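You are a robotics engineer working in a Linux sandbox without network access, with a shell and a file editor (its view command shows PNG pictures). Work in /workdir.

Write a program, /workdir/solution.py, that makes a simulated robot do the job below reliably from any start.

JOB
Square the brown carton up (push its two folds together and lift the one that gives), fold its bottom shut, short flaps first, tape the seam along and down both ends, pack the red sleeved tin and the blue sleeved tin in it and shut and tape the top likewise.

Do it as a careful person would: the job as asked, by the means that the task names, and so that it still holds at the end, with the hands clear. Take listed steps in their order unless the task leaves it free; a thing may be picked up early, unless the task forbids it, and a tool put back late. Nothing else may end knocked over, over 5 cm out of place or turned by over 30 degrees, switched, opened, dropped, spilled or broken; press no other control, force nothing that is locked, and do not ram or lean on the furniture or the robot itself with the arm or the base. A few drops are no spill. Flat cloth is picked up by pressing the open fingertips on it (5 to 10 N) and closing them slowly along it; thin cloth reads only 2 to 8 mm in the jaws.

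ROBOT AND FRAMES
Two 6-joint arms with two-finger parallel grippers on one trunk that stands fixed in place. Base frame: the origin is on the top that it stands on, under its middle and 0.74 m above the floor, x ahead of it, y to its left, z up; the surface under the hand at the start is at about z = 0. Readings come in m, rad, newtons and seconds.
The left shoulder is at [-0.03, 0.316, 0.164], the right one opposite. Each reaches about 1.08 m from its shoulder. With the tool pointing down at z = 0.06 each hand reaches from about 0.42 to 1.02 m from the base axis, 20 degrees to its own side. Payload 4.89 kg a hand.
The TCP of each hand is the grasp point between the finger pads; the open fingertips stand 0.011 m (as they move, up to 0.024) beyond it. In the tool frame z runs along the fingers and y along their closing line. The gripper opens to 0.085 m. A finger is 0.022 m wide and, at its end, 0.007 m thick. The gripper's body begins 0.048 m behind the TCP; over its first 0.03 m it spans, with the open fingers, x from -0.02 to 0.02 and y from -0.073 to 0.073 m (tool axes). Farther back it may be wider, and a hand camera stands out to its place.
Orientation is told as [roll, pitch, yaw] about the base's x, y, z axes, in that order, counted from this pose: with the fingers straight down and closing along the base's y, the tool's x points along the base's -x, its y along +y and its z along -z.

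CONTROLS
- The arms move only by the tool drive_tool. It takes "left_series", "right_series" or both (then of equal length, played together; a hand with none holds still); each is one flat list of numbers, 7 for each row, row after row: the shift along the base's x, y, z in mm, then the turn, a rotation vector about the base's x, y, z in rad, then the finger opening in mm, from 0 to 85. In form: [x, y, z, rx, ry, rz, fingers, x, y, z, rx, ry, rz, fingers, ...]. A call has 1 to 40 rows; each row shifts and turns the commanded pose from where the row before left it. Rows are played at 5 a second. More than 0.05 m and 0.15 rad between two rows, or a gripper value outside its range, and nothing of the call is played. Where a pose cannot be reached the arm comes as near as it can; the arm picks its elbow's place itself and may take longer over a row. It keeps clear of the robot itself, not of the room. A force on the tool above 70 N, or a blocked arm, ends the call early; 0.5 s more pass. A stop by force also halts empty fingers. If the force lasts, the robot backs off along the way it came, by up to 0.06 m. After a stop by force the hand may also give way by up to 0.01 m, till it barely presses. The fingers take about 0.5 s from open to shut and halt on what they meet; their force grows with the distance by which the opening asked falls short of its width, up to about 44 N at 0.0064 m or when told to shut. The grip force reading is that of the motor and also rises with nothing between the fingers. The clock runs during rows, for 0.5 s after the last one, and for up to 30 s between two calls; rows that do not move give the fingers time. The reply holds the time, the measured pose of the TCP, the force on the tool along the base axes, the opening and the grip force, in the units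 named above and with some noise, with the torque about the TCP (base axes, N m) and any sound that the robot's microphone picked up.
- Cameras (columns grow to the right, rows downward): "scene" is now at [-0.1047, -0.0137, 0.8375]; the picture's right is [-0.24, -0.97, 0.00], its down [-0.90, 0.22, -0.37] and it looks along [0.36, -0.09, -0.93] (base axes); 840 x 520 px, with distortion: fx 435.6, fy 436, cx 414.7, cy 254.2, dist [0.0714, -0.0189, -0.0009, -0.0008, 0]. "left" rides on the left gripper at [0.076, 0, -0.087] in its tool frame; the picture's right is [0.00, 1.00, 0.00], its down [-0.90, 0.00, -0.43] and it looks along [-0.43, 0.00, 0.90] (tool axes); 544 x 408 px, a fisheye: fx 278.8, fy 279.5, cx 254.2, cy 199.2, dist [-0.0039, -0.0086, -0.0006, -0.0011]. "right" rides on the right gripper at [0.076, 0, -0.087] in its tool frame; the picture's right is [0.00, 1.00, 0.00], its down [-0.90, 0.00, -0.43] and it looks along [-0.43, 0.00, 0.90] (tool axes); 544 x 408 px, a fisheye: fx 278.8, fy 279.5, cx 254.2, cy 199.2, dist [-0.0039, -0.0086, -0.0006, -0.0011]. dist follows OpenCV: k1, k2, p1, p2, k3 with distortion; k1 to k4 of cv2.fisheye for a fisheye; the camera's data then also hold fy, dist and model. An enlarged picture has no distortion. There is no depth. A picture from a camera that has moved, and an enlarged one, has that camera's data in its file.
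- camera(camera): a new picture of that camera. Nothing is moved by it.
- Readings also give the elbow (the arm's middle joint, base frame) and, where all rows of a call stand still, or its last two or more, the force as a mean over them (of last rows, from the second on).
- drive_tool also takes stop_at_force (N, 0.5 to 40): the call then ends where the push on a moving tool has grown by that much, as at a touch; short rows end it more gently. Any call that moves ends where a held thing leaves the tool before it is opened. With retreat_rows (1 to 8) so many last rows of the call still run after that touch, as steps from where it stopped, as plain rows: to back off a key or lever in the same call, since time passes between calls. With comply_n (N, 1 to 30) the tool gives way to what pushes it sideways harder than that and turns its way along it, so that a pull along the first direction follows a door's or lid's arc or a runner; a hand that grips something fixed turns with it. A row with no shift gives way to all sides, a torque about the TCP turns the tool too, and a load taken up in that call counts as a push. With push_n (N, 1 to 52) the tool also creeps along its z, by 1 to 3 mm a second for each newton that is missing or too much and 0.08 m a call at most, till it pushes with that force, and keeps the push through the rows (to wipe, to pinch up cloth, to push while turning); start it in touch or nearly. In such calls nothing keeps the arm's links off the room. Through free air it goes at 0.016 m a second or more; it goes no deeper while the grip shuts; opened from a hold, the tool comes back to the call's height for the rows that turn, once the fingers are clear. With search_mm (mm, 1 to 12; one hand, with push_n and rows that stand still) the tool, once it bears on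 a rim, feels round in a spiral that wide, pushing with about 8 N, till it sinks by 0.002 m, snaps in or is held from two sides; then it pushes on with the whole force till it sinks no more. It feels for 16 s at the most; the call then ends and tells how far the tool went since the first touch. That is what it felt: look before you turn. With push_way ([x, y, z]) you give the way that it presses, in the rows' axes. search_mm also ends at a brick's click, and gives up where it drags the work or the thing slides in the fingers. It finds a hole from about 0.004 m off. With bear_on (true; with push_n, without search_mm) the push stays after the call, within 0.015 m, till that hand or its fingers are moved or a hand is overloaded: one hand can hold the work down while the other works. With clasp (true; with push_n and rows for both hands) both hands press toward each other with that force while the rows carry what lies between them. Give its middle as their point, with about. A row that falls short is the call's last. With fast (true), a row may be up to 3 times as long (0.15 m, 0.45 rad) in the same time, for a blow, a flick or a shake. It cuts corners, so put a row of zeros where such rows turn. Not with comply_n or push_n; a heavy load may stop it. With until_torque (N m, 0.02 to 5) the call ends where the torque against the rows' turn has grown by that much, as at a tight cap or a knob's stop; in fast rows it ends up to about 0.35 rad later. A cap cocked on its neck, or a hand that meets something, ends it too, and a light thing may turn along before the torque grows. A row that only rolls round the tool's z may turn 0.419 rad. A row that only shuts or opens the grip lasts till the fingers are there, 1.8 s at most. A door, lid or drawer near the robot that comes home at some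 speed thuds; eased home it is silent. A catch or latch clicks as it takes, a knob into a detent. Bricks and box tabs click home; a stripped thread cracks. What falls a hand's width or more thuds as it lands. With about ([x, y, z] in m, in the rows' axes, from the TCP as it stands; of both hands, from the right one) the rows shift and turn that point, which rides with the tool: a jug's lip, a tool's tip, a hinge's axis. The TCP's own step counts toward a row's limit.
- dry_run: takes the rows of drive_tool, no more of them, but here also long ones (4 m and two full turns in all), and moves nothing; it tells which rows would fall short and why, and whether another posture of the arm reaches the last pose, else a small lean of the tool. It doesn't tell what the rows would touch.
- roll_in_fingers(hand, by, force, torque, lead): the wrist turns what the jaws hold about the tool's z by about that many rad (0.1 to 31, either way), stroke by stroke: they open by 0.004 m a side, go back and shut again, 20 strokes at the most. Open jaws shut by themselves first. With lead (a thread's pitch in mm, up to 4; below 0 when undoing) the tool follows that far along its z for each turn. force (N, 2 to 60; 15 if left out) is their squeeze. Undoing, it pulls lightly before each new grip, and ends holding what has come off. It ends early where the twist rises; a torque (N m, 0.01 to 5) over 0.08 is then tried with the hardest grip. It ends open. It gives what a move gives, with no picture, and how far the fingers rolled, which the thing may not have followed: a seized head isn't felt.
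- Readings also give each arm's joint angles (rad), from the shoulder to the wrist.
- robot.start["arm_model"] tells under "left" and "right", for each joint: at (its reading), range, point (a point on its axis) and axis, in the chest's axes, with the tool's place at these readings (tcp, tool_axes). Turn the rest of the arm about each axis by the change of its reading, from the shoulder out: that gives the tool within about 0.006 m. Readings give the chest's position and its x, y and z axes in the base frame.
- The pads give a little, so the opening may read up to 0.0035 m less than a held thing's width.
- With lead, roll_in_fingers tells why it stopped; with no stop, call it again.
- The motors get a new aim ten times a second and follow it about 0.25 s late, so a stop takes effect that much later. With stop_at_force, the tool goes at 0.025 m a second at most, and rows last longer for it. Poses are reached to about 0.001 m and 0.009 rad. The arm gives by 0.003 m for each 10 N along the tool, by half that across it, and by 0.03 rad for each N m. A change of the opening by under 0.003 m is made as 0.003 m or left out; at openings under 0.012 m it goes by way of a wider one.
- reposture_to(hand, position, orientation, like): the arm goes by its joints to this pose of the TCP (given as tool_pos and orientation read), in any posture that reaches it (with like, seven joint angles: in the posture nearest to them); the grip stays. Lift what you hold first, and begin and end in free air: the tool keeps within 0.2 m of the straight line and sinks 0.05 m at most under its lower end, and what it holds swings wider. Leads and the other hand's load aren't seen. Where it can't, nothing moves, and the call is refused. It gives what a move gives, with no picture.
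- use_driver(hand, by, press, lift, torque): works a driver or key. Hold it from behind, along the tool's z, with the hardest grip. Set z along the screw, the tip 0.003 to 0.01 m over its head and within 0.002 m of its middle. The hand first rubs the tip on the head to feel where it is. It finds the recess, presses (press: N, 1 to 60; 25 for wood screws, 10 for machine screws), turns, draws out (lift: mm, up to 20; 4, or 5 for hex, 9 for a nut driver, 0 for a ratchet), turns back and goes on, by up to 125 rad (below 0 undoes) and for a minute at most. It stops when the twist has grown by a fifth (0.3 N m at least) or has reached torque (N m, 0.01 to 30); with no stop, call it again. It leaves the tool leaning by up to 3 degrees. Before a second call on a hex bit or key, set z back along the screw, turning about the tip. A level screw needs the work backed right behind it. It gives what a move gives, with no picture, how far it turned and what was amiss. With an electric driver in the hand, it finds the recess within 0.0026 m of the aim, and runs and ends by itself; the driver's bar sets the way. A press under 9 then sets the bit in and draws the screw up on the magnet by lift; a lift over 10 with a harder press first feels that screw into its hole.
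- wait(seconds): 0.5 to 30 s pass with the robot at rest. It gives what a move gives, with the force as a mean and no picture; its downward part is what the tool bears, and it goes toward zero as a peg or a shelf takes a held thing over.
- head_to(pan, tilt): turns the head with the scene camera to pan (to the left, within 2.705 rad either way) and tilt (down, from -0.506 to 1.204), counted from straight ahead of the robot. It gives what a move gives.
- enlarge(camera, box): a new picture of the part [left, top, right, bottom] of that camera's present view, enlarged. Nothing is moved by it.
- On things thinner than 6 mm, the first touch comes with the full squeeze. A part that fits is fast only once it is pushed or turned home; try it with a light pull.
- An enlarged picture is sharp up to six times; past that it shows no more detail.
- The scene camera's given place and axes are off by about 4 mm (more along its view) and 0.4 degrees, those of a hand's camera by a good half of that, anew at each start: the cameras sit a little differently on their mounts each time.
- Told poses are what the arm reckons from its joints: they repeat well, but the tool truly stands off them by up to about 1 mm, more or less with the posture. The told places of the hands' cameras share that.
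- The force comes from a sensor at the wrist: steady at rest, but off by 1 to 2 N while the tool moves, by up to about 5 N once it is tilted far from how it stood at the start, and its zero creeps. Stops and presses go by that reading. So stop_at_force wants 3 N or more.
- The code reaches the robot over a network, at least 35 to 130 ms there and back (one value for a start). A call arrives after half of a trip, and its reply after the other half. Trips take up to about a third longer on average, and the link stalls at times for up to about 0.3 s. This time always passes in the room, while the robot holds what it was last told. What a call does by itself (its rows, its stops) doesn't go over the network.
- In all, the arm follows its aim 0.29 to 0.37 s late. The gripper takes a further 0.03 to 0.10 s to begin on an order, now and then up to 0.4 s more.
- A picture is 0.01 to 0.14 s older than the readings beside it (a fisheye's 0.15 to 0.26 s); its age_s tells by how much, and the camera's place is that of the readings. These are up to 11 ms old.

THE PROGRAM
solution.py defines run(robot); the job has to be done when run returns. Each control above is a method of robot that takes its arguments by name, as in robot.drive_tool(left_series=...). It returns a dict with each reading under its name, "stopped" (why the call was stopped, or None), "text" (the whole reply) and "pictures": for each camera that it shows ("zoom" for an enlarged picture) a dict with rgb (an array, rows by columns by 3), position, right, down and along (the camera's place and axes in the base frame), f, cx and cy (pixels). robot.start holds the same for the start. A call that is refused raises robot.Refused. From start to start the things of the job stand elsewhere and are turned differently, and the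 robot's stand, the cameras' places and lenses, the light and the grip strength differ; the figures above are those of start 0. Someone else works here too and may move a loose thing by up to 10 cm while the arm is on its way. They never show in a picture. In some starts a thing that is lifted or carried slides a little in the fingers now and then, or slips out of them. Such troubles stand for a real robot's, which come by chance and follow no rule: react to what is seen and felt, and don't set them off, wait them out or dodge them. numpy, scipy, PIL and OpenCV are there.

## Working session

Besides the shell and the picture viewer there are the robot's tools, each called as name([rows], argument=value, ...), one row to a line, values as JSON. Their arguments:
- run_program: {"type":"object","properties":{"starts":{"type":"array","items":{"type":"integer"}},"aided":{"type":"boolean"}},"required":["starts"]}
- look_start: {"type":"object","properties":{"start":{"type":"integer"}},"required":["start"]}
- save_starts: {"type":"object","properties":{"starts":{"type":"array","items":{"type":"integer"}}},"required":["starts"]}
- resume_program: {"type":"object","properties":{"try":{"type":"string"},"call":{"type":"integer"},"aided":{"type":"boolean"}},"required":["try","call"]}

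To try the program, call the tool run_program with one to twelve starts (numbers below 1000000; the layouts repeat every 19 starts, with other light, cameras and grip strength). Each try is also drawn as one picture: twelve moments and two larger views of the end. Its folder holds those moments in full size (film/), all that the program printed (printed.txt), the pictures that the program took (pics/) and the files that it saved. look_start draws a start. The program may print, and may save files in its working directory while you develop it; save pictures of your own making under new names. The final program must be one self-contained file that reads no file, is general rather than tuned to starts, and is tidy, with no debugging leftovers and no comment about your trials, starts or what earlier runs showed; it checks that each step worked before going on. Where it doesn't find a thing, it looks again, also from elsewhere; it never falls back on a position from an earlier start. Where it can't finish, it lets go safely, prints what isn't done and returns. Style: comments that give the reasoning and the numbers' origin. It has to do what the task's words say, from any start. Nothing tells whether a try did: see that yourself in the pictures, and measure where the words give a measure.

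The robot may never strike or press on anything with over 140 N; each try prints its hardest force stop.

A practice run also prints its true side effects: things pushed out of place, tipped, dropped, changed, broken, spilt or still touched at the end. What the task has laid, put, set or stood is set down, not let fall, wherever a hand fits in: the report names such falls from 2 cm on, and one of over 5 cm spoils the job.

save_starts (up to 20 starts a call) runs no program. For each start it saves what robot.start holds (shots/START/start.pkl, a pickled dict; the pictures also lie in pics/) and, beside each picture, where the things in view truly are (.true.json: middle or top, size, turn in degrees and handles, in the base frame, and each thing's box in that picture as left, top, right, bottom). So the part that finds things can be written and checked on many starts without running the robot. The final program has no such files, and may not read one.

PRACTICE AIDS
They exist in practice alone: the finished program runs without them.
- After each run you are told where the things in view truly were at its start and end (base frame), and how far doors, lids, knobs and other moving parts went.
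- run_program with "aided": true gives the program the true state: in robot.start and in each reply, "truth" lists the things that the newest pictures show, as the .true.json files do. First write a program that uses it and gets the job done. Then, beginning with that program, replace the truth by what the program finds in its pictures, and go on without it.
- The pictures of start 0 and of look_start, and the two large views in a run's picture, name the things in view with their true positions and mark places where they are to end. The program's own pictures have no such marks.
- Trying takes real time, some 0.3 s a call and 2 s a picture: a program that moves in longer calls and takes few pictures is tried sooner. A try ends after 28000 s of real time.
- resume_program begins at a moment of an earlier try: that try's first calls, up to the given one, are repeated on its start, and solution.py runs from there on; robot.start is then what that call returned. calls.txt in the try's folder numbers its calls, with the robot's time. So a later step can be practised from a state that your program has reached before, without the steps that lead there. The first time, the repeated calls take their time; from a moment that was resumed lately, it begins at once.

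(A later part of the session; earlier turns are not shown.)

```bash
cd /workdir; sed -n 400,790p src/e_job.py
```

```text
        One hand's two fingertips turn it, the other's shut tips are the pivot. `sense` is 1, -1, or 0
        for no roll; meanwhile that axis goes over the table to line up with that of the pose `goal`.
        """
        # A box that is only shifted can be taken higher up, by steeper hands.
        middle, cones = (box.frame[:3, 3], (56, 48, 64)) if sense else (box.frame[:3, 3] + Z * 0.025, (64, 72, 78))
        half, about = OUTER @ axis, box.frame[:3, :3] @ axis
        leftward = about * np.sign(about[1])
        # The box is lifted, turned and set down. It may lag behind the hand, so it never sinks while it turns.
        shares = np.array([0, *sweep(0, 1, 1 / 12), 1])
        unrolled = shifted(box.frame, shares[:, None] * shift_to(box, axis, goal))
        frames = np.array([frame @ pose(0 * Z, turn(axis, 90 * sense * share)) for frame, share in zip(unrolled, shares)])
        frames[:, 2, 3] -= [box.lowest(frame) for frame in frames]
        frames[1:-1, 2, 3] = np.maximum.accumulate(frames[1:-1, 2, 3]) + 0.012
        unrolled[:, 2, 3] = frames[:, 2, 3]

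        def clasping(outward, cone, swing, opening):
            rotation = axes(-outward * cos(cone) - turn(leftward, swing) @ Z * sin(cone), outward)
            tool = touching(middle + outward * (half - 0.002), rotation, opening, -outward)   # 2 mm each make 5 N
            steps = (frames if opening else unrolled) @ inverse(box.frame)
            near, far = ([raised(step @ pose(outward * gap) @ tool, lift) for step in steps[[0, -1]]] for gap, lift in ((0.02, 0), (0.04, 0.02)))
            return Move([far[0], near[0], *steps @ tool, near[1], far[1]], frames[-1])

        pairs = []
        for turner in self.cell.arms:
            choices = []
            for arm, outward in ((self.left, leftward), (self.right, -leftward)):
                if arm is turner:   # it swings through a quarter turn, so it starts 45 degrees back
                    opening, swings = 0.06, np.array([0, 15, -15, 30, -30]) - 45 * sense * np.sign(about[1])
                else:
                    opening, swings = SHUT, (0, 25, -25, 50, -50)
                choices += [[clasping(outward, cone, swing, opening) for cone in cones for swing in swings], opening]
            with self.supposing(box=carried(box.solid(), frames[np.pad(range(len(frames)), 2, "edge")] @ inverse(box.frame))), suppress(Trouble):
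                pairs.append(self.cell.choose_pair(*choices, "box"))
        if not pairs:
            raise Trouble("the arms have no room to roll the box")
        pair = pairs[self.cell.merit(np.array([least_room(*pair) for pair in pairs])).argmax()]
        self.moving(pair[0], frames, box.points(), "box")
        return pair

    def shifting(self, box, site):
        """Both hands' moves that carry the standing box to a site, clasped by its long walls or by its short ones."""
        return self.best((Y, X), lambda axis: self.rolling(box, axis, 0, site), "to clasp the box")[1]

    def steering(self, box, site):
        """One hand's move that slides the standing box to a site, holding it by an upper long flap."""
        ground, grips, folded = box.ground(), [], max(box.folded[2:]) > 20
        way, opening = [blend(ground, site, share) for share in sweep(0, 1, 0.25)], 0.03 if folded else 0.04
        rim = [pose([0, CARD / 2, FLAP - 0.012], leaning(X, lean, camera * X)) for lean in (0, 15, -15, 30, -30) for camera in (1, -1)]
        for crease, angle in map(box.long_flap, (1, -1)):
            grips += [inverse(ground) @ crease @ pose(0 * Z, turn(X, angle)) @ grip for grip in (corner_grips(1, -1) if folded else rim)]

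        def moves_of(arm):
            moves = [Move([drawn_back(ground @ grip, 0.06), *[place @ grip for place in way], drawn_back(site @ grip, 0.06)],
                          site @ inverse(ground) @ box.frame) for grip in grips]
            return [self.cell.choose(arm, moves, opening, work="box")]

        with self.supposing(box=carried(box.blocks(), [ground, *way, site] @ inverse(ground))):
            move, = self.best(self.cell.arms, moves_of, "to take the box by a flap")[1]
        self.moving(move, way, footprint(-OUTER[0], OUTER[0], OUTER[1]), "box")
        return move

    def spreading(self, box):
        """Both hands' moves that bend a long flap outward each, from inside."""
        asides = (0, 15, -15) if self.worker is self.left else (0, -30, 45)   # there the left hand has to keep off the right arm

        def moves(outward):
            found = []
            for lean, aside, camera in product((20, 10, 30), asides, (outward, -outward)):
                rotation = turn(Y, aside) @ leaning(outward, lean, camera)
                inside, out = (box.ground() @ touching(outward * far + Z * (box.top() + 0.05), rotation, SHUT, outward)
                               for far in (0.05 if abs(aside) < 20 else 0.022, 0.096))   # leant far aside, a knuckle hangs as low as the flap's edge
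                found.append(Move([raised(inside, 0.06), inside, out, inside, raised(inside, 0.06)]))
            return found

        with self.supposing(box=box.walls()):
            return self.cell.choose_pair(moves(Y), SHUT, moves(-Y), SHUT, "box")

    def short_folding(self, box):
        """Both hands' moves that fold a short flap each, so that their pushes cancel."""
        ground, top = box.ground(), box.top()

        def moves(outward):
            hinge, found = outward * INNER[0] + Z * (top - 2 * CARD), []
            for lean, aside, camera in product((20, 10, 30), (0, 10, -10), (1, -1)):
                rotation = turn(X, aside) @ leaning(outward, lean, camera * outward)
                poses = [flap_hand(ground, hinge, outward, rotation, angle) for angle in (-20, *sweep(0, 120, 10), 90, 50)]
                found.append(Move([raised(poses[0], 0.05), *poses, raised(poses[-1], 0.06)]))
            return found

        with self.supposing(box=box.body(*[([0, side * INNER[1], top], [INNER[0], CARD, FLAP]) for side in (1, -1)])):
            return self.cell.choose_pair(moves(X), SHUT, moves(-X), SHUT, "box")

    def long_folding(self, box):
        """The moves that turn one long flap by its corner, hold the short ones down meanwhile, and shut each long one."""
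        ground, top = box.ground(), box.top()

        def shutting(outward, along=0, leans=(35, 25, 45), asides=(0, 20, -20)):
            hinge, found = outward * INNER[1] + X * along + Z * (top - CARD), []
            for lean, aside, camera in product(leans, asides, (outward, -outward, X, -X)):
                rotation = turn(Y, aside) @ leaning(outward, lean, camera)
                poses = [flap_hand(ground, hinge, outward, rotation, angle) for angle in (-20, *sweep(-5, 93, 10), 60, 30)]
                found.append(Move([pose(ground[:3, :3] @ outward * 0.03 + Z * 0.03) @ poses[0], *poses, raised(poses[-1], 0.06)]))
            return found

        (crease, folded), pinches = box.long_flap(1), []
        for grip in corner_grips(1):
            poses = [crease @ pose(0 * Z, turn(X, angle)) @ grip for angle in (*np.linspace(folded, 48, 7), 32, 18)]
            pinches.append(Move([drawn_back(poses[0], 0.06), *poses, drawn_back(poses[-1], 0.06)]))
        holds = [ground @ touching(np.array([0, -0.03, top - 2 * CARD]), leaning(-Y, lean, camera * Y), OPEN, -Z)
                 for lean, camera in product((0, 5), (-1, 1))]
        with self.supposing(box=box.body(*[([0, side * INNER[1], top], [INNER[0], CARD, FLAP]) for side in (1, -1)])):
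            pinch, hold = self.cell.choose_pair(pinches, 0.03, [Move([raised(hold, 0.11), hold]) for hold in holds], OPEN, "box")
        with self.supposing(box=box.body()):
            right = self.cell.choose(self.right, shutting(-Y), SHUT, work="box", beside=pinch.balls[-4:])
            # In front of the right arm's base, that arm lies over the other flap, all but its far end.
            lefts = shutting(Y) if self.worker is self.left else shutting(Y, 0.06, (15, 25), (50, 40))
            return pinch, hold, right, self.cell.choose(self.left, lefts, SHUT, work="box", beside=right.balls[-4:])

    def taping_frame(self, box):
        """The box's ground frame with x the way that the tape runs."""
        return box.ground() @ on_table(0, 0, self.reverse)

    def taping_outline(self, box, grip):
        """The tool's main poses in taping: five while a hand holds ahead of it, then five with that hand behind."""
        top = box.top()
        wall, over = OUTER[0] + ROLLER_RADIUS, top + ROLLER_RADIUS
        return [self.taping_frame(box) @ gun_pose(*where) @ grip for where in (
            (-wall - 0.03, top - LEG, START_TILT), (-wall, top - LEG, START_TILT), (-wall, top - 0.03, START_TILT),
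            (-wall, over, START_TILT), (-0.07, over, START_TILT + 5), (0.06, over, 40), (wall, over, END_TILT),
            (wall, top - LEG, END_TILT), (wall, top - LEG, CUT_TILT), (wall + 0.03, top - LEG, CUT_TILT))]

    def taping(self, box, grip=None):
        """The outline of the worker's move with the gun, and the helper's holds ahead of it and behind it."""
        grip = self.taping_grip if grip is None else grip

        def hold(beside, opening, *ranges):
            """The open hand across the seam, a fingertip on each long flap."""
            tools = [self.taping_frame(box) @ touching(np.array([at, 0, box.top()]), turn(Z, yaw) @ leaning(X, lean, camera * X), opening, -Z)
                     for at, yaw, lean, camera in product(*ranges, (1, -1))]
            return self.cell.choose(self.helper, [Move([raised(tool, 0.07), tool]) for tool in tools], opening, work="box", beside=beside)

        with self.supposing(without=["gun"], box=box.body()):
            taper = self.cell.choose(self.worker, [Move(self.taping_outline(box, grip))], HANDLE_WIDTH, load_of("gun", grip), "box")
            if self.helper is self.right:
                ahead = hold(taper.balls[:5], 0.065, (0.05, 0.07, 0.03), (-20, -35, 0, -50), (40, 25, 55, 10))
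            else:   # the left hand reaches that far only when leant back towards its base
                ahead = hold(taper.balls[:5], OPEN, (0.05, 0.06), (-130, -125, -120), (55, 40, 65))
            return taper, ahead, hold(taper.balls[5:], 0.065, (-0.075, -0.06), (180, 165, 195, 150, 210), (40, 25, 55, 10))

    def peeking(self, box, end):
        """A move of either hand to where its camera sees an end wall of the box."""
        ground = box.ground() @ on_table(0, 0, 90 - 90 * end)
        moves = [Move([ground @ pose([out, 0, box.top() + up], leaning(X, lean, camera * X))])
                 for out, up, lean, camera in product((0.19, 0.16), (0.04, 0.08), (45, 30, 15), (1, -1))]
        with suppress(Trouble):
            return self.cell.choose(self.left, moves, self.left.opening)
        return self.cell.choose(self.right, moves, self.right.opening)

    def packing(self, box, corner):
        """The worker's move that lays a tin lengthwise in one of two opposite corners, and then pushes it to the wall.

        The knuckles have only 7 mm to either side in the box (14 mm with shut fingers), so the hand goes
        in along its middle and then swings about them. Two fingers do not fit beside two tins, so the
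        tins lie staggered and are held near their outer ends.
        """
        ground = box.ground() @ on_table(0, 0, 90 + 90 * corner)
        tool, rim = pose(Z * 2 * CARD) @ PACKING_GRIPS[0], box.top() - CARD + FLAP
        knuckles = drawn_back(tool, 0.095)[:3, 3]
        poses = [ground @ pose([-out, aside, height]) @ placed(knuckles, knuckles, turn(X, swing)) @ tool for out, aside, swing, height in (
            (0.02, 0, 0, rim + 0.03), (0.02, 0, 0, 0.074), (0.035, 0.003, 11, 0.062), (0.035, 0.003, 11, 0.003),
            (0.02, -0.007, -12, 0.074), (0.02, -0.007, -12, 0.014), (0.02, 0.001, 5, 0.014))]
        with self.supposing(box=box.walls()):
            return self.cell.choose(self.worker, [Move(poses)], 2 * TIN[1], work="box")


# -------------------------------------------------------------------------------------------- job

TRIES = 6   # for each action of a step


class Job:
    """The steps of the job, and where the things are believed to be."""

    def __init__(self, robot):
        self.cell = Cell(robot)
        self.eyes, self.plan = Eyes(self.cell), Planner(self.cell)
        self.left, self.right = self.cell.arms
        self.places = {}       # of the things that lie on the table
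        self.parked = {}       # where the tins are out of the way
        self.held = {}         # for a hand's side: the name of what it holds, its grip, and where that lay
        self.packed = set()
        self.box = None        # once the carton has been opened
        self.shapes = []       # what else may have become of the box since it was last seen
        self.squaring_site = self.rolling_site = self.folding_site = self.turning_site = self.sense = None
        self.reserved = {}     # for each loose thing, the balls of the planned moves that it had better be clear of
        self.homes = {}        # where each lay when it was first taken
        self.shoved = False
        self.flaps_clear = {}  # for each end of the box, where that is known better than by sight

    # ---- keeping track

    def set_place(self, name, place):
        self.places[name] = place
        self.cell.blocks[name] = blocks_of(name, place)

    def forget(self, name):
        self.places.pop(name, None)
        self.cell.blocks.pop(name, None)

    def set_box(self, box, *shapes):
        self.box, self.shapes = box, list(shapes)
        self.cell.blocks["box"] = box.blocks() if box else []

    @staticmethod
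    def holds(arm, name):
        return WIDTHS[name][0] < arm.width < WIDTHS[name][1]

    def home(self, name):
        return self.homes.get(name, self.places[name])

    def missing(self):
        return [name for name in BALLS if name not in self.places and name not in self.packed]

    def look_around(self):
        """Take the arms out of the way and see where everything is now."""
        if set(self.missing()) & set(TINS) and self.box and self.box.upper_end == 1:
            self.cell.travel(self.plan.worker, self.plan.packing(self.box, 1).poses[0], OPEN)
            self.packed |= self.eyes.tins_in(self.box, self.plan.worker)
        picture = self.eyes.look()
        if self.box and "carton" in self.places:   # has it opened?
            box, score = find_box(picture, [self.box, *self.shapes], self.cell.clutter)
            if score > BOX_FOUND + 0.05 and box.angle > 15:
                self.forget("carton")
            self.set_box(None if "carton" in self.places else box)
        lost = self.missing()
        for name in sorted(self.places, key=lambda name: name != "gun"):
            place, score = find_again(picture, name, self.places)
            if score > FOUND:   # else it is hidden, and a hand's camera will check before it is taken
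                self.set_place(name, self.eyes.flat_carton(place) if name == "carton" else place)
            elif name == "carton":
                lost.append(name)
        if self.box:
            self.look_at_box(picture)
        for name, place in self.eyes.find_things(lost, self.places)[0].items() if lost else ():
            self.set_place(name, place)

    def look_at_box(self, picture):
        box, close_up = self.eyes.box(picture, [self.box, *self.shapes])
        self.set_box(box)
        if box.flat_ends != box.shut and shows_tape(close_up, box, 0) and all(self.tape_goes_down(box, end, close_up) for end in (-1, 1)):
            self.set_box(Box(box.frame, box.flat_ends))

    def tape_goes_down(self, box, end, picture):
        """Whether there is tape on an end wall. A hand looks at one that the picture shows at under 10 degrees."""
        sight = apply(inverse(box.ground()), picture.position) - [end * OUTER[0], 0, box.top()]
        if end * sight[0] < sin(10) * norm(sight):
            try:
                move = self.plan.peeking(box, end)
                self.cell.begin(move)
            except Trouble:   # without room for that, the rest of the strip has to do
                return True
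            picture = self.eyes.hand_picture(move.arm)
        return shows_tape(picture, box, end)

    def notice_move(self):
        """Look past the arms whether the carton has been moved. If so, note where it seems to be."""
        picture = self.eyes.glance()
        if self.box:
            box, score = find_box(picture, [self.box, *self.shapes], self.cell.clutter, BOX_PLAIN)
            if score > BOX_FOUND + 0.05 and not is_near(box.frame, self.box.frame, 0.016, 7):
                self.set_box(box, self.box, *self.shapes)
                return True
        else:
            place, score = find_again(picture, "carton", self.places)
            if score > FOUND and not is_near(place, self.places["carton"], 0.012, 4):
                self.set_place("carton", place)
                return True

    def check_in_place(self):
        """Someone may have moved the carton while the arms were on their way."""
        self.eyes.check("carton", self.box.frame if self.box else self.places["carton"], self.notice_move)

    def let_go(self):
        """After a mishap: free the hands, and set down what one of them still holds."""
        cell = self.cell
        for arm in cell.arms:
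            arm.aim = arm.tool
            if arm.side not in self.held or not self.holds(arm, self.held[arm.side][0]):
                self.open(arm, min(arm.width + 0.016, OPEN))
        self.notice_move()
        cell.withdraw()
        for arm in [arm for arm in cell.arms if arm.side in self.held]:
            name, grip, origin = self.held[arm.side]
            spots = shifted(origin, np.array(sorted(product(sweep(-0.12, 0.12, 0.02), sweep(-0.12, 0.12, 0.02), [0]), key=np.linalg.norm)))
            room = np.minimum(self.plan.floor_room(spots, BALLS[name]), self.plan.handling(arm, name, spots, grip))
            self.put(arm, spots[np.minimum(room, 0.004).argmax()])

    # ---- loose things

    def pick(self, arm, name, grips):
        """Grip a loose thing by the best of the grips."""
        cell, place = self.cell, self.places[name]
        move = cell.choose(arm, [Move(reaching(place, grip), grip) for grip in grips], JAWS[name], work=name)
        cell.begin(move)
        self.forget(name)   # it has to be searched for unless it shows here
        self.set_place(name, self.eyes.loose_thing(name, {**self.places, name: place}, arm))
        if not is_near(self.places[name], place, 0.02, 12):
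            raise Trouble(f"the {name} is not where it was")
        above, tool, *_ = reaching(self.places[name], move.way)
        cell.drive({arm: [above, blend(above, tool, 0.4)]})
        cell.drive({arm: [tool]}, 0.006, guard=12)
        cell.grip(arm, SHUT)
        if not self.holds(arm, name):
            raise Trouble(f"the fingers missed the {name}")
        self.homes.setdefault(name, self.places[name])
        return move.way

    def lift(self, arm, name, grip):
        place = self.places[name]
        self.held[arm.side], arm.load = (name, grip, place), load_of(name, grip)
        self.forget(name)
        self.cell.drive({arm: reaching(place, grip)[2:]}, 0.015, 0.08)

    def open(self, arm, opening):
        self.held.pop(arm.side, None)
        arm.load = NO_LOAD
        self.cell.grip(arm, opening)

    def leave(self, arm, name, place, grip):
        """Let go of a thing that is on the table, and take the hand off it."""
        self.open(arm, JAWS[name] if name == "gun" else arm.width + 0.016)
        self.set_place(name, place)
        self.cell.drive({arm: [lined_up(arm.aim, grip)]}, 0.025)

    def put(self, arm, place):
        """Set a held thing down on the table."""
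        name, grip, _ = self.held[arm.side]
        *tilts, touch = rising(place, grip)
        self.cell.travel(arm, raised(touch, 0.05))
        self.cell.lower(arm, touch, 15, 0.035)
        if tilts:
            self.cell.drive({arm: tilts[::-1]}, 0.015, 0.08)
        self.leave(arm, name, place, grip)

    def is_parked(self, name):
        return name in self.packed or name in self.parked and is_near(self.places[name], self.parked[name], 0.012, 10)

    def park_tins(self):
        """Move each tin that is in the way, or that the worker cannot take as it has to for packing."""
        for name in sorted([name for name in TINS if not self.is_parked(name)], key=lambda name: -self.places[name][0, 3]):
            spots = self.plan.tin_spots(name, self.places[name], self.folding_site, self.reserved[name])
            if spots and not self.move_tin(name, spots):
                return self.drag(name, self.plan.freeing(name, self.places[name], TIN_GRIPS))
            self.parked[name] = self.places[name]

    def move_tin(self, name, spots):
        """Carry a tin to one of the spots, if a hand has room to grip it."""
        for grips in TIN_GRIPS, HIGH_GRIPS:
            try:
                move = self.plan.carrying(self.cell.arms, name, self.places[name], grips, spots)
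            except Trouble:
                continue
            spot, grip = move.way
            self.lift(move.arm, name, self.pick(move.arm, name, [grip]))
            self.put(move.arm, spot)
            return True

    def move_gun(self, move):
        """Take the gun to a spot, sliding it if there is a way: lifted flat, it pivots in a weak grip."""
        arm, (spot, grip) = move.arm, move.way
        self.pick(arm, "gun", [grip])
        way = self.plan.sliding(arm, self.places["gun"], grip, spot)
        if way:
            self.cell.drive({arm: way}, 0.015, 0.08)
            self.leave(arm, "gun", spot, grip)
        else:
            self.lift(arm, "gun", grip)
            arm.load = drooping(arm.load)
            self.put(arm, spot)

    def gun_is_at_hand(self):
        return self.plan.handling(self.plan.worker, "gun", [self.places["gun"]], self.plan.taping_grip)[0] > 0.002

    def gun_is_home(self):
        return is_near(self.places["gun"], self.home("gun"), 0.03, 18)

    def gun_is_aside(self):
        return self.gun_is_home() or clear_of(self.reserved["gun"], "gun", self.places["gun"]) > 0

    def fetch_gun(self):
        """Lay the gun where the worker can take it for taping; if it has fallen into a corner, draw it out first."""
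```

```bash
cd /workdir; sed -n 790,1204p src/e_job.py
```

```text
        """Lay the gun where the worker can take it for taping; if it has fallen into a corner, draw it out first."""
        try:
            move = self.plan.fetching(self.places["gun"], self.home("gun"), self.reserved["gun"])
        except Trouble:
            return self.drag("gun", self.plan.freeing("gun", self.places["gun"], GUN_GRIPS))
        self.move_gun(move)

    def return_gun(self):
        """Lay the gun back, as near to where it lay as an arm has room; by way of a handier spot if need be."""
        steps = sorted(product((0, 0.015, -0.015), (0, 0.015, -0.015), (0, 10, -10)), key=np.count_nonzero)
        try:
            move = self.plan.carrying(self.cell.arms, "gun", self.places["gun"], GUN_GRIPS, shifted(self.home("gun"), np.array(steps)))
        except Trouble:
            return self.fetch_gun()
        self.move_gun(move)

    # ---- making room

    def survey(self):
        for name, place in self.eyes.survey().items():
            self.set_place(name, place)

    def choose_sites(self):
        """Decide where each step is done. The tins are left out of that: they will make way."""
        plan, gun, flat = self.plan, self.places["gun"], self.places["carton"]
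        with plan.supposing(without=["carton", *TINS]):
            try:
                self.folding_site, taping = plan.folding_site(gun)
            except Trouble:   # there is no room between the arms
                plan.give_work_to(self.right)
                self.folding_site, taping = plan.folding_site(gun)
            (self.turning_site, self.sense), turning = plan.turning_site(self.folding_site)
            (self.squaring_site, slide), squaring = plan.squaring_site(flat, self.folding_site, plan.squaring_sites())
            if least_room(*squaring) < ENOUGH:   # search more finely round there
                nearby = shifted(self.squaring_site, np.array(list(product(sweep(-0.012, 0.012, 0.006), sweep(-0.012, 0.012, 0.006), sweep(-4, 4, 2)))))
                (self.squaring_site, slide), squaring = plan.squaring_site(flat, self.folding_site, nearby)
            self.rolling_site, standing = plan.rolling_site(lying_box(self.squaring_site @ pose(X * slide)), self.folding_site)
            self.reserved["gun"] = swept(*taping[:-1], *turning)
            with plan.supposing(box=upside_down(plan.for_taping(self.folding_site)).roofed()):
                fetching = plan.fetching(gun, gun, self.reserved["gun"])
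        self.reserved.update(dict.fromkeys(TINS, swept(*taping[:-1], *turning, *squaring[:2], *standing, fetching)))

    @staticmethod
    def will_do(place, site, moves_of):
        """Whether a place has room for the moves that are to be made there; at the site itself any room has to do."""
        with suppress(Trouble):
            return least_room(*moves_of()) > (0 if is_at(place, site) else 0.006)

    def carton_is_placed(self):
        flat = self.places.get("carton")
        return self.box or self.will_do(flat, self.squaring_site, lambda: self.plan.squaring_site(flat, self.folding_site)[1])

    def drag_carton(self):
        self.drag("carton", self.plan.dragging(self.places["carton"], self.squaring_site))

    def drag(self, name, move):
        """Press the fingertips on a thing and draw it over the table; rubber holds better on it than wood does."""
        cell, arm, poses = self.cell, move.arm, move.poses
        cell.begin(move)
        self.check_in_place()
        unloaded = arm.force
        cell.lower(arm, raised(poses[1], 0.002), 12)
        cell.press(arm, -Z, 18, 0.0003, unloaded)
        sunk = arm.aim[2, 3] - poses[1][2, 3]
        self.set_place(name, move.way)
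        cell.drive({arm: [raised(tool, sunk) for tool in poses[1:-1]]}, 0.012, 0.05, settle=True)
        cell.drive({arm: poses[-1:]}, 0.02)

    def box_is_placed(self, moves_of, site):
        ground = self.box.ground()
        return is_near(ground, site(), 0.025, 10) and self.will_do(ground, site(), lambda: moves_of(self.box))

    def steer(self, site):
        """Bring the standing box to a site: by a flap if one stands up, half way if there is no room for more, or else clasped."""
        box, plan, ground = self.box, self.plan, self.box.ground()
        ways = [(partial(plan.steering, box, blend(ground, site(), share)), self.draw_by_flap) for share in (1, 0.5) if box.upper_end not in box.flat_ends]
        # Drawn far lengthwise by one wall, a box that is open at both ends racks by over 10 degrees.
        racks = not box.shut and min(box.folded[:2]) < 30 and abs((site() - ground)[:3, 3] @ ground[:3, 0]) > 0.045
        ways.insert(0 if racks else 2, (partial(plan.shifting, box, site()), self.clasp))
        for planning, action in ways:
            try:
                planned = planning()
            except Trouble:
                continue
            return action(planned)
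        raise Trouble("no room to bring the box to its place")

    def draw_by_flap(self, move):
        cell, box = self.cell, self.box
        cell.begin(move)
        self.check_in_place()
        self.pinch(move)
        self.set_box(box.but(frame=move.way), box)
        cell.play([move], 2, -1, 0.01, 0.06)
        cell.grip(move.arm, 0.02)
        cell.play([move], -1, None, 0.02)

    def pinch(self, move):
        """Go to a move's second pose and grip a flap there; in two steps, so that the box is not jerked."""
        self.cell.play([move], 1, 2, 0.008, guard=6)
        self.cell.grip(move.arm, 0.012)
        self.cell.grip(move.arm, SHUT)
        if not 0.001 < move.arm.width < 0.007:
            raise Trouble("the fingers missed the flap")

    # ---- squaring and turning

    def square(self):
        """Push the folds together, lift the one that gives, and fold it past square so that it stays."""
        cell, left, right = self.cell, self.left, self.right
        flat, first = (self.box.frame @ inverse(lying_box(np.eye(4)).frame), self.box.angle) if self.box else (self.places["carton"], 2)
        slide = 0 if self.box else self.plan.squaring_site(flat, self.folding_site)[0][1]   # a carton that has stayed half open is finished where it is
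        slid = flat @ pose(X * slide)

        def arc(frame, start, end, gap, lift):
            return [giving_fold_hand(frame, angle, gap, lift) for angle in sweep(start, end, 5)]

        fixed, giving = self.plan.together(*self.plan.squaring(flat, slide, first))
        cell.begin(fixed, giving)
        self.check_in_place()
        cell.drive({left: [fixed_fold_hand(flat, 0.012)], right: arc(flat, first, first, 0.012, -0.0007)}, 0.008, guard=15, settle=True)
        unloaded, box = right.force, lying_box(slid)
        self.set_box(box, *[box.but(angle=angle) for angle in range(84, 10, -6)])
        cell.drive({left: [fixed_fold_hand(flat, -0.002)], right: arc(flat, first, first, -0.002, -0.0007)}, 0.002, settle=True)
        if first < 15:   # from about 12 N on, the fold rises with the fingertips
            cell.press(right, -flat[:3, 0], 16, 0.0004, unloaded)
            squeeze = (right.aim - giving_fold_hand(flat, first, 0, -0.0007))[:3, 3] @ flat[:3, 0]
            cell.drive({right: arc(flat, first, 15, squeeze, -0.0007)}, 0.003, settle=True)
            if (right.force - unloaded) @ flat[:3, 0] < 5:
                raise Trouble("the fingertips slipped off the fold")
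        start = np.clip(first, 30, 75)
        cell.drive({right: arc(flat, start, max(start, 60), -0.002, 0.001)}, 0.008)
        cell.drive({left: [fixed_fold_hand(slid, -0.002)], right: [pose((slid - flat)[:3, 3]) @ right.aim]}, 0.008)
        # The left fingers lean out of the rising wall's way; then the right ones, which now sit in the
        # notch of their fold, hold the box down alone.
        cell.drive({left: [fixed_fold_hand(slid, 0.003, 0.0095, 25)], right: arc(slid, max(start, 65), 90, 0, -0.001)}, 0.012)
        cell.drive({right: arc(slid, 90, 90, 0, -0.005)}, 0.002)
        cell.drive({left: [fixed_fold_hand(slid, 0.015, 0.012, 25), *fixed.poses[-2:]]}, 0.015)
        cell.fold_back(left)
        # The creases spring back by about 45 degrees, less the longer they are held.
        cell.drive({right: [giving_fold_hand(slid, angle, 0, -0.004 * (135 - angle) / 45) for angle in sweep(95, 135, 5)]}, 0.01)
        cell.wait(5)
        cell.drive({right: arc(slid, 130, 80, 0, 0.001) + arc(slid, 80, 80, 0.02, 0.04)}, 0.012)

    def roll(self, axis, sense, start, end):
        """Roll the box a quarter turn, on its way to `end`; if there is more room for that, shift it to `start` first."""
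        is_away = (np.abs(shift_to(self.box, axis, start)) > [0.012, 0.012, 5]).any()
        ways = [(sense, end), (0, start)][:1 + is_away]
        self.clasp(self.plan.best(ways, lambda way: self.plan.rolling(self.box, axis, *way), "to clasp the box")[1])

    def clasp(self, pair):
        """Take the box between both hands and carry it through their moves."""
        cell, box = self.cell, self.box
        cell.begin(*pair)
        self.check_in_place()
        cell.play(pair, 1, 2, 0.02, settle=True)
        turner = max(pair, key=lambda move: move.opening)
        arm, pivot = turner.arm, cell.other(turner.arm)
        outward = unit((turner.poses[1] - turner.poses[2])[:3, 3])
        unloaded, untwisted, apart_force = arm.force, arm.torque, arm.force - pivot.force
        cell.play(pair, 2, 3, 0.003, settle=True)
        if (arm.force - pivot.force - apart_force) @ outward / 2 < 1.5:
            raise Trouble("the hands missed the box")
        # On one fingertip alone the box would lag far behind the turn, so the hand tilts until both bear.
        tips, axis, tilts = fingertip(arm.aim[:3, :3], turner.opening, -outward), np.cross(arm.aim[:3, 1], outward), []
        while len(tilts) < 8 and len(set(tilts)) < 2:
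            push = arm.force - unloaded
            tipping = (arm.torque - untwisted - np.cross(arm.aim[:3, :3] @ tips, push)) @ axis
            if abs(tipping) < 0.04 + 0.012 * abs(push @ outward):   # 0.04 N m is the sensor's noise
                break
            tilts.append(0.7 * np.sign(tipping))
            cell.drive({arm: [placed(tips, apply(arm.aim, tips), turn(axis, tilts[-1]) @ arm.aim[:3, :3])]}, settle=True)
        turner.poses = list(turner.poses @ inverse(turner.poses[2]) @ arm.aim)
        self.set_box(box.but(frame=pair[0].way), box)
        for first, last, step in ((3, -3, 0.015), (-3, -1, 0.005), (-1, None, 0.02)):
            cell.play(pair, first, last, step)

    def stand_bottom_up(self):
        self.roll(X, -1, self.rolling_site.frame, half_way(self.rolling_site, self.folding_site))

    def lay_on_end(self):
        self.roll(Y, self.sense * np.sign(self.box.frame[:3, 0] @ self.turning_site[:3, 0]), self.turning_site, self.turning_site)

    def stand_upright(self):
        self.roll(Y, np.sign(self.box.frame[2, 0]), self.turning_site, self.turning_site)

    # ---- flaps

    def long_flaps_are_clear(self):
        """A long flap that leans in by over 2 degrees is in the way of the short ones' corners."""
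        return self.flaps_clear.get(self.box.upper_end, max(self.box.folded[2:]) < 2)

    def spread_long_flaps(self):
        """Bend the long flaps out by 20 degrees; they spring back to about 6."""
        cell, box, pair = self.cell, self.box, self.plan.spreading(self.box)
        cell.begin(*pair)
        self.check_in_place()
        cell.play(pair, 1, 2, 0.008, guard=6)
        self.set_box(box.but(folded=box.folded[:2] + (-6, -6)))
        cell.play(pair, 2, None, 0.008, guard=15)
        self.flaps_clear[box.upper_end] = True

    def fold_short_flaps(self):
        """Fold the short flaps well past flat; they spring back to about 65 degrees."""
        cell, box, pair = self.cell, self.box, self.plan.short_folding(self.box)
        cell.begin(*pair)
        self.check_in_place()
        cell.play(pair, 1, 2, 0.008, guard=6)
        self.set_box(box.but(folded=(65, 65) + box.folded[2:]), box)
        self.flaps_clear[box.upper_end] = False   # if another try is needed, they were not
        cell.play(pair, 2, 4, 0.005, guard=9)   # a crease takes 4 N; further on, a flap may also rub along the long ones
        cell.play(pair, 4, -3, 0.005, guard=20)
        cell.wait(2)
        cell.play(pair, -3, None, 0.015)

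    def fold_long_flaps(self):
        """Fold the long flaps over the short ones; they spring back to about 52 degrees.

        A long flap would jam on the edge of a short one that stands up, so the right hand holds both
        short flaps down until a long one covers them. Its crease takes more force than the table's
        friction holds, so the left hand pinches that flap and turns it, which also keeps the box in place.
        """
        cell, box, left, right = self.cell, self.box, self.left, self.right
        pinch, hold, first, second = self.plan.long_folding(box)
        cell.begin(pinch, hold)
        self.check_in_place()
        self.pinch(pinch)
        cell.drive({right: [raised(hold.poses[1], 0.045)]}, 0.02)
        cell.lower(right, hold.poses[1], 15)
        self.shapes = [box.but(folded=box.folded[:2] + (52, 52))]
        cell.play([pinch], 2, -3, 0.006, 0.07)
        cell.play([hold], 0, 1, 0.02)
        for move in first, second:
            cell.begin(move, staying=cell.other(move.arm))
            unloaded = move.arm.force
            cell.play([move], 1, 2, 0.02)
            cell.play([move], 2, -3, 0.005, guard=15)
            cell.press(move.arm, -Z, 10, 0.0003, unloaded)
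            if move is first:
                cell.play([pinch], -3, -1, 0.006, 0.07)
                cell.grip(left, 0.02)
                cell.play([pinch], -1, None, 0.015)
        cell.play([first, second], -3, None, 0.015)

    # ---- tape

    def tape(self):
        """One strip up the near end wall, along the seam and down the far end wall, cut there."""
        cell, box, plan = self.cell, self.box, self.plan
        worker, helper = plan.worker, plan.helper
        ground, top, spot = plan.taping_frame(box), box.top(), self.places["gun"]
        wall, over = OUTER[0] + ROLLER_RADIUS, top + ROLLER_RADIUS
        grip = self.pick(worker, "gun", [plan.taping_grip])
        self.lift(worker, "gun", grip)

        def tool(along, height, tilt, push=0 * Z):
            """The tool pose for the roller there, advanced by as much as arm and grip give under `push`."""
            gun = ground @ gun_pose(along, height, tilt)
            lever, push = apply(gun, ROLLER) - apply(gun, grip[:3, 3]), ground[:3, :3] @ push
            return pose(0.0003 * push + 0.04 * np.cross(np.cross(lever, push), lever)) @ gun @ grip

        def roller():
            return apply(inverse(ground) @ worker.tool @ inverse(grip), ROLLER)

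        def stroke(way, *stations):
            """Roll through stations (along, height, tilt, force), pressing that way; return the aim's last offset."""
            offset, direction = np.eye(4), ground[:3, :3] @ way
            for *where, force in stations:
                goal = tool(*where, force * way)
                cell.drive({worker: [offset @ goal]}, 0.005, settle=True)
                cell.press(worker, direction, force, (goal - tool(*where))[:3, 3] @ direction / force, unloaded)
                offset = pose((worker.aim - goal)[:3, 3])
            return offset

        def hold_down(move):
            free = helper.force
            cell.drive({helper: [raised(move.poses[1], -0.004)]}, 0.008, settle=True)
            cell.press(helper, -Z, 16, 0.0003, free)

        # The gun goes to the box by the shortest way. That arm then hides the box from the head, so the
        # presses that follow have to tell whether it is still there.
        cell.travel(worker, tool(-wall - 0.04, top - LEG, START_TILT))
        if worker is self.left:   # the right one's camera sees only the handle's end
            grip = self.eyes.grip_on_gun(worker, grip)
        if not is_near(grip, plan.taping_grip, 0.012, 10):   # farther, and the pads are no longer full on the handle
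            raise Trouble("the gun has slid in the fingers")
        _, ahead, behind = plan.taping(box, grip)
        cell.begin(ahead, staying=worker)
        hold_down(ahead)
        cell.drive({worker: [tool(-wall - 0.015, top - LEG - 0.002, START_TILT)]}, 0.008, settle=True)
        self.shapes = [box.but(folded=box.folded[:2] + (angle, angle)) for angle in (90, 52)]
        unloaded, cell.heard = worker.force, ""
        # The tape takes from 4 N on. The grip bears 0.9 N m, which sets the forces that go with each tilt.
        stroke(X, *[(-wall, top - depth, START_TILT, 5.7) for depth in (LEG + 0.002, 0.03, 0.006)])
        ground = ground @ pose(X * (roller()[0] + wall - 0.002))   # where the wall was felt; the pads gave 2 mm
        cell.drive({worker: [tool(-wall + 0.009, over + 0.004, START_TILT), tool(-0.095, over + 0.004, START_TILT)]}, 0.003)
        offset = stroke(-Z, (-0.095, over, START_TILT, 11), (-0.07, over, START_TILT + 5, 11))
        if "rip" not in cell.heard:
            raise Trouble("no tape is coming off the roll")
        grip = pose(-X * offset[2, 3]) @ grip   # the hand sits that much nearer the nose than it seemed
        cell.play([ahead], 0, 1, 0.02)
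        cell.grip(helper, SHUT)   # it has to get past the other hand
        cell.fold_back(helper)
        offset = stroke(-Z, (-0.05, over, 16, 11), (-0.02, over, 24, 10), (0.02, over, 32, 9), (0.06, over, 40, 8))
        cell.blocks["box"] = box.body()
        cell.begin(behind, staying=worker)
        hold_down(behind)
        # Pushed down on the edge, the roller would wedge there and shove the box, so it goes round it free.
        cell.drive({worker: [offset @ tool(0.098, over, END_TILT, -7 * Z), tool(wall - 0.007, over - 0.003, END_TILT),
                           tool(wall + 0.002, over - 0.009, END_TILT), tool(wall + 0.007, top - 0.012, END_TILT)]}, 0.004, settle=True)
        unloaded = worker.force   # the sensor's zero has shifted with the tilt
        offset = stroke(-X, (wall, top - 0.012, END_TILT, 3), *[(wall, top - depth, END_TILT, 5.7) for depth in (0.012, 0.03, LEG)])
        for tilt in sweep(46, CUT_TILT, 2):   # standing the gun up brings its blade to the tape
            cell.drive({worker: [offset @ tool(wall, top - LEG, tilt, -4.7 * X)]}, 0.005, 0.03)
            if "snap" in cell.heard:
                break
        cell.drive({worker: [tool(wall + 0.03, top - LEG, tilt)]}, 0.008)
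        cell.play([behind], 0, 1, 0.02)
        cell.blocks["box"] = box.blocks()
        self.put(worker, spot)

    # ---- packing

    def pack(self, name, corner):
        """Lay a tin lengthwise in one half of the box."""
        cell, worker = self.cell, self.plan.worker
        above, inside, aside, down = self.plan.packing(self.box, corner).poses[:4]
        self.lift(worker, name, self.pick(worker, name, PACKING_GRIPS))
        cell.travel(worker, above)
        self.check_in_place()
        self.shoved = False   # if this tin finds no room, the other one is pushed once more
        cell.drive({worker: [inside, aside]}, 0.008, 0.05, guard=8)
        cell.lower(worker, down, 12)
        self.open(worker, worker.width + 0.008)
        cell.drive({worker: [aside, inside, above]}, 0.015, 0.08)

    def shove(self):
        """Push the first tin to its wall with shut fingers, which makes room for the other one."""
        cell, worker = self.cell, self.plan.worker
        above, inside, _, _, *push = self.plan.packing(self.box, 1).poses
        cell.travel(worker, above, SHUT)
        self.check_in_place()
        cell.drive({worker: [inside, *push]}, 0.008, 0.04, guard=10)
        cell.drive({worker: [inside, above]}, 0.015, 0.08)
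        self.shoved = True

    # ---- the whole

    def steps(self):
        """Each step's name and stages. A stage is a test and the action that makes it hold; the last one is the step itself."""
        tins = (lambda: all(map(self.is_parked, TINS))), self.park_tins
        gun_aside = self.gun_is_aside, self.return_gun

        def placed_for(moves_of, site=lambda: self.folding_site):
            return partial(self.box_is_placed, moves_of, site), partial(self.steer, site)

        def closing(name, end):
            return [(f"fold the {name}'s short flaps", tins, gun_aside, placed_for(self.plan.closing),
                     (self.long_flaps_are_clear, self.spread_long_flaps), (lambda: min(self.box.folded[:2]) > 45, self.fold_short_flaps)),
                    (f"fold the {name}'s long flaps", tins, gun_aside, placed_for(self.plan.long_folding),
                     (lambda: min(self.box.folded[2:]) > 40, self.fold_long_flaps)),
                    (f"tape the {name}", tins, placed_for(self.plan.taping, lambda: self.plan.for_taping(self.folding_site)),
                     (self.gun_is_at_hand, self.fetch_gun), (lambda: end in self.box.shut, self.tape))]

        def packing(name, corner, *stages):
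            return (f"pack the {name}", tins, gun_aside, placed_for(lambda box: [self.plan.packing(box, corner)]), *stages,
                    (lambda: name in self.packed, partial(self.pack, name, corner)))

        return [("square the carton", tins, (self.carton_is_placed, self.drag_carton), (lambda: self.box and self.box.angle > 80, self.square)),
                ("stand it bottom up", tins, (lambda: self.box.upper_end == -1, self.stand_bottom_up)),
                *closing("bottom", -1),
                ("turn the box over", tins, gun_aside, (lambda: self.box.upper_end > -1, self.lay_on_end), (lambda: self.box.upper_end == 1, self.stand_upright)),
                packing("red tin", 1), packing("blue tin", -1, (lambda: self.shoved, self.shove)),
                *closing("top", 1),
                ("put the tape gun back", (self.gun_is_home, self.return_gun))]

    def accomplish(self, stages):
        """Act on the first stage that does not hold and look at the outcome, until the last one holds.

        A preparation that will not come right is left at that: the step may have room all the same.
        """
        tries = Counter()
        while not stages[-1][0]():
            action = next((action for holds, action in stages if tries[action] < TRIES and not holds()), None)
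            if action is None:
                raise Trouble(f"it did not work in {TRIES} tries")
            tries[action] += 1
            self.attempt(action)

    def attempt(self, action):
        """Act and look at the outcome. After a mishap in either, let go and look again."""
        for _ in range(TRIES):
            try:
                action()
                return self.look_around()
            except (Trouble, self.cell.robot.Refused) as trouble:
                print(f"Letting go and looking again: {trouble}.")
                action = self.let_go
        raise Trouble("the mishaps do not end")


def run(robot):
    job = Job(robot)
    steps = job.steps()
    try:
        job.survey()
        job.choose_sites()
        while steps:
            job.accomplish(steps[0][1:])
            print(f"Done: {steps.pop(0)[0]}.")
    except (Trouble, robot.Refused) as trouble:
        print(f"Giving up: {trouble}. Not done: {', '.join(step[0] for step in steps)}.")
        with suppress(Trouble, robot.Refused):
            job.let_go()
            job.cell.fold_back(*job.cell.arms)
```

```bash
cd /workdir; ls runs/089_start287 runs/089_start287/film | head -50; cat runs/089_start287/printed.txt | tail -30 | cut -c1-250; sed -n 250,290p runs/089_start287/calls.txt | cut -c1-200
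```

```text
runs/089_start287:
calls.txt
film
film.png
log.txt
pics
printed.txt
replies.pkl
solution.py
state00.pkl
state01.pkl
state02.pkl
state03.pkl
state04.pkl
state05.pkl
state06.pkl
state07.pkl
truth.jsonl

runs/089_start287/film:
00_0s.png
01_86s.png
02_158s.png
03_297s.png
04_471s.png
05_610s.png
06_824s.png
07_890s.png
08_942s.png
09_974s.png
10_1007s.png
11_1023s.png
Letting go and looking again: a move was stopped (stopped in row 3 (left hand): the arm was blocked (forearm on something outside); the commanded pose is now the measured one).
Letting go and looking again: a move was stopped (stopped in row 2 (left hand): the arm was blocked; the commanded pose is now the measured one).
Letting go and looking again: a move was stopped (stopped in row 2 (left hand): the arm was blocked (forearm on something outside); the commanded pose is now the measured one).
Letting go and looking again: a move was stopped (stopped in row 2 (left hand): the arm was blocked (forearm on something outside); the commanded pose is now the measured one).
Letting go and looking again: a move was stopped (stopped in row 2 (left hand): the arm was blocked; the commanded pose is now the measured one).
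Letting go and looking again: a move was stopped (stopped in row 3 (left hand): the arm was blocked; the commanded pose is now the measured one).
GAVE UP in 7 turn the box over : it did not work in 6 tries [('accomplish', 2536)]
steps 5@126 6@155 7@237 real 1413
250 794.3 s drive_tool
251 798.9 s drive_tool
252 799.0 s camera
253 802.0 s drive_tool
254 804.7 s drive_tool
255 808.0 s drive_tool
256 812.6 s drive_tool
257 813.7 s drive_tool
258 818.7 s drive_tool
259 823.9 s drive_tool
260 824.0 s camera
261 827.7 s enlarge
262 833.5 s drive_tool
263 838.9 s drive_tool
264 839.0 s camera
265 841.3 s drive_tool
266 843.0 s drive_tool
267 844.8 s drive_tool
268 844.9 s camera
269 847.2 s drive_tool
270 852.1 s drive_tool
271 857.7 s drive_tool
272 857.8 s camera
273 860.0 s enlarge
274 865.9 s drive_tool
275 871.2 s drive_tool
276 871.3 s camera
277 873.6 s drive_tool
278 875.4 s drive_tool
279 877.1 s drive_tool
280 877.2 s camera
281 879.4 s drive_tool
282 884.4 s drive_tool
283 890.0 s drive_tool
284 890.1 s camera
285 892.3 s enlarge
286 898.1 s drive_tool
287 903.4 s drive_tool
288 903.7 s camera
289 906.2 s drive_tool
290 907.9 s drive_tool
```

```bash
cd /workdir; W=260 dev/l.sh 089_start287 250 272; cat dev/see.py
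```

```text
# helpers for perception tests
import sys,glob,json,time,re,pickle
sys.path.insert(0,'/workdir/dev')
import numpy as np, cv2, xlib, lay
src=''.join(open('/workdir/src/'+f).read() for f in('a_geo.py','b_arm.py','c_things.py','d_see.py','e_job.py'))
S=type(sys)('S'); open('/tmp/SRC.py','w').write(src); exec(compile(src,'/tmp/SRC.py','exec'),S.__dict__)
np.set_printoptions(precision=3,suppress=True,linewidth=200)
def truth(r):
    T={}
    for l in open(r+'/truth.jsonl'):
        for t in json.loads(l)['truth']: T[t['name']]=t
    return T
def hiding(ql=None,qr=None):
    b=[S.Arm(h).body(np.array(q) if q is not None else S.FOLDED_BACK,0.085,S.NO_LOAD)[0] for h,q in(('left',ql),('right',qr))]
    return S.robot_balls(b)
def overlay(pic,rgb,outline,frame,col=(0,255,0)):
    for look,(pts,out) in outline.groups:
        for u in pic.project(S.apply(frame,pts.reshape(-1,3))): cv2.circle(rgb,(int(round(u[0]*4)),int(round(u[1]*4))),3,col,-1,cv2.LINE_AA,2)
def shots(r):
    """(log entry, picture data) for each picture of a dev run"""
    L=[json.loads(l) for l in open(r+'/truth.jsonl')]; F=[f for f in sorted(glob.glob(r+'/pics/*.png')) if '/000_' not in f]
    F=F[-len(L):]; return [(l,xlib.loadpic(f),f) for l,f in zip(L,F)]
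class FakeCell:
    def __init__(s,l,D):
        s.arms=s.left,s.right=S.Arm('left'),S.Arm('right')
        for a,q,w in zip(s.arms,l['q'],l['w']): a.joints=np.array(q); a.width=w; a.tool=a.shape(a.joints)[0]
        s.robot=s; s.D=D
    def camera(s,camera): return {'pictures':{camera:s.D}}
    def wait(s,t): pass
    def other(s,a): return s.right if a is s.left else s.left
def picture_of(l,D):
    c=FakeCell(l,D); e=S.Eyes(c); e.mount=np.array(l['corr'])
    return e.scene_picture(D) if l['cam'] in('scene','zoom') else e.hand_picture(getattr(c,l['cam']))
def mm(f): p=S.table_place(f); return '(%.0f %.0f %.1f)'%(p[0]*1000,p[1]*1000,p[2])
def true_place(l,name):
    n,d={'carton':('brown carton',0),'gun':('red tape gun',0),'red tin':('red sleeved tin',90),'blue tin':('blue sleeved tin',90)}[name]
    return next((S.on_table(*t['centre'][:2],t['yaw']+d) for t in l['truth'] or () if t['name']==n),None)
def sheet(ims,cols,W,path='/workdir/v/a.png'):
    ims=[cv2.resize(i,(W,int(W*i.shape[0]/i.shape[1])),interpolation=cv2.INTER_AREA) for i in ims]; H=max(i.shape[0] for i in ims)
    ims=[cv2.copyMakeBorder(i,0,H-i.shape[0],0,0,0) for i in ims]; ims+=[ims[0]*0]*(-len(ims)%cols)
    cv2.imwrite(path,np.vstack([np.hstack(ims[i:i+cols]) for i in range(0,len(ims),cols)])[...,::-1])
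def box_of(v): return S.Box(np.array(v[0]),tuple(v[1]),tuple(v[2]),v[3])
def masked(p,D):
    rgb=D['rgb'].copy(); m=p.image[...,3]<0.5; rgb[m]=(rgb[m]*0.6+np.array([0,0,90])).astype('u1'); return rgb
def logged(r):
    """(log entry, picture data) from replies.pkl"""
    r=(glob.glob('/workdir/runs/%s'%r) or sorted(glob.glob('/workdir/runs/%s*'%r)))[-1]; L={}
    for l in open(r+'/truth.jsonl'): l=json.loads(l); L[l['call']]=l
    g=open(r+'/replies.pkl','rb')
    while True:
        try: k,name,rep=pickle.load(g)
        except EOFError: return
        if k in L and rep.get('pictures'): yield L[k],list(rep['pictures'].values())[0]
def job_at(r,step,call=None):
    """a Job in the state logged before a step; with call, the arms as after that call"""
    import io
    r=(glob.glob('/workdir/runs/%s'%r) or sorted(glob.glob('/workdir/runs/%s*'%r)))[-1]
    class U(pickle.Unpickler):
        def find_class(s,m,n): return getattr(S,n) if not m.startswith(('numpy','builtins')) else super().find_class(m,n)
    k,n,(d,blocks,clutter,mount,pan,last,ov,arms)=U(open(r+'/state%02d.pkl'%step,'rb')).load()
    if call:
        g=open(r+'/replies.pkl','rb')
        while True:
            k,name,rep=pickle.load(g)
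            if k>call: break
            if 'left_tool_pos' in rep: last=rep
    rob=type('R',(),{'start':last,'Refused':KeyError})(); j=S.Job(rob); j.__dict__.update(d); j.cell.blocks,j.cell.clutter=blocks,clutter
    if isinstance(pan,tuple): j.plan.give_work_to(getattr(j,pan[2]))
    j.box=j.box and box_of(j.box); j.shapes=[box_of(b) for b in j.shapes]; j.rolling_site=j.rolling_site and box_of(j.rolling_site)
    return j
NAMES='base shoulder upper elbow fore w1 w2 w3 links fingers camera block'.split()
def why(cell,arm,tool,opening=0.085,load=S.NO_LOAD,other=None):
    q=arm.solve(tool)[0]; balls,own=arm.body(q,opening,load); part=[NAMES[k] for k in S.BALL_PART]+['load']*len(load); o={'own':round(own*1000)}
    for n in ['clutter',*cell.blocks]:
        r=np.hypot(S.map_value(cell.clutter,balls[:,:3]),np.maximum(balls[:,2]-S.CLUTTER_HEIGHT,0))-balls[:,3] if n=='clutter' else np.min([S.block_distance(balls[:,:3],*b) for b in cell.blocks[n]] or [1+0*balls[:,3]],0)-balls[:,3]
        r[:S.BALL_COUNTS[0]]=1
        if r.min()<0.03: o[n]=(part[r.argmin()],round(r.min()*1000))
    ob=cell.other(arm).balls() if other is None else other
    D=S.norm(balls[:,None,:3]-ob[None,:,:3])-balls[:,None,3]-ob[None,:,3]; i,k=np.unravel_index(D.argmin(),D.shape); o['arms']=(part[i],NAMES[S.BALL_PART[k]] if k<len(S.BALL_PART) else 'load',round(D.min()*1000),round(float(S.room_between(balls[None],ob)[0])*1000))
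    return o
```

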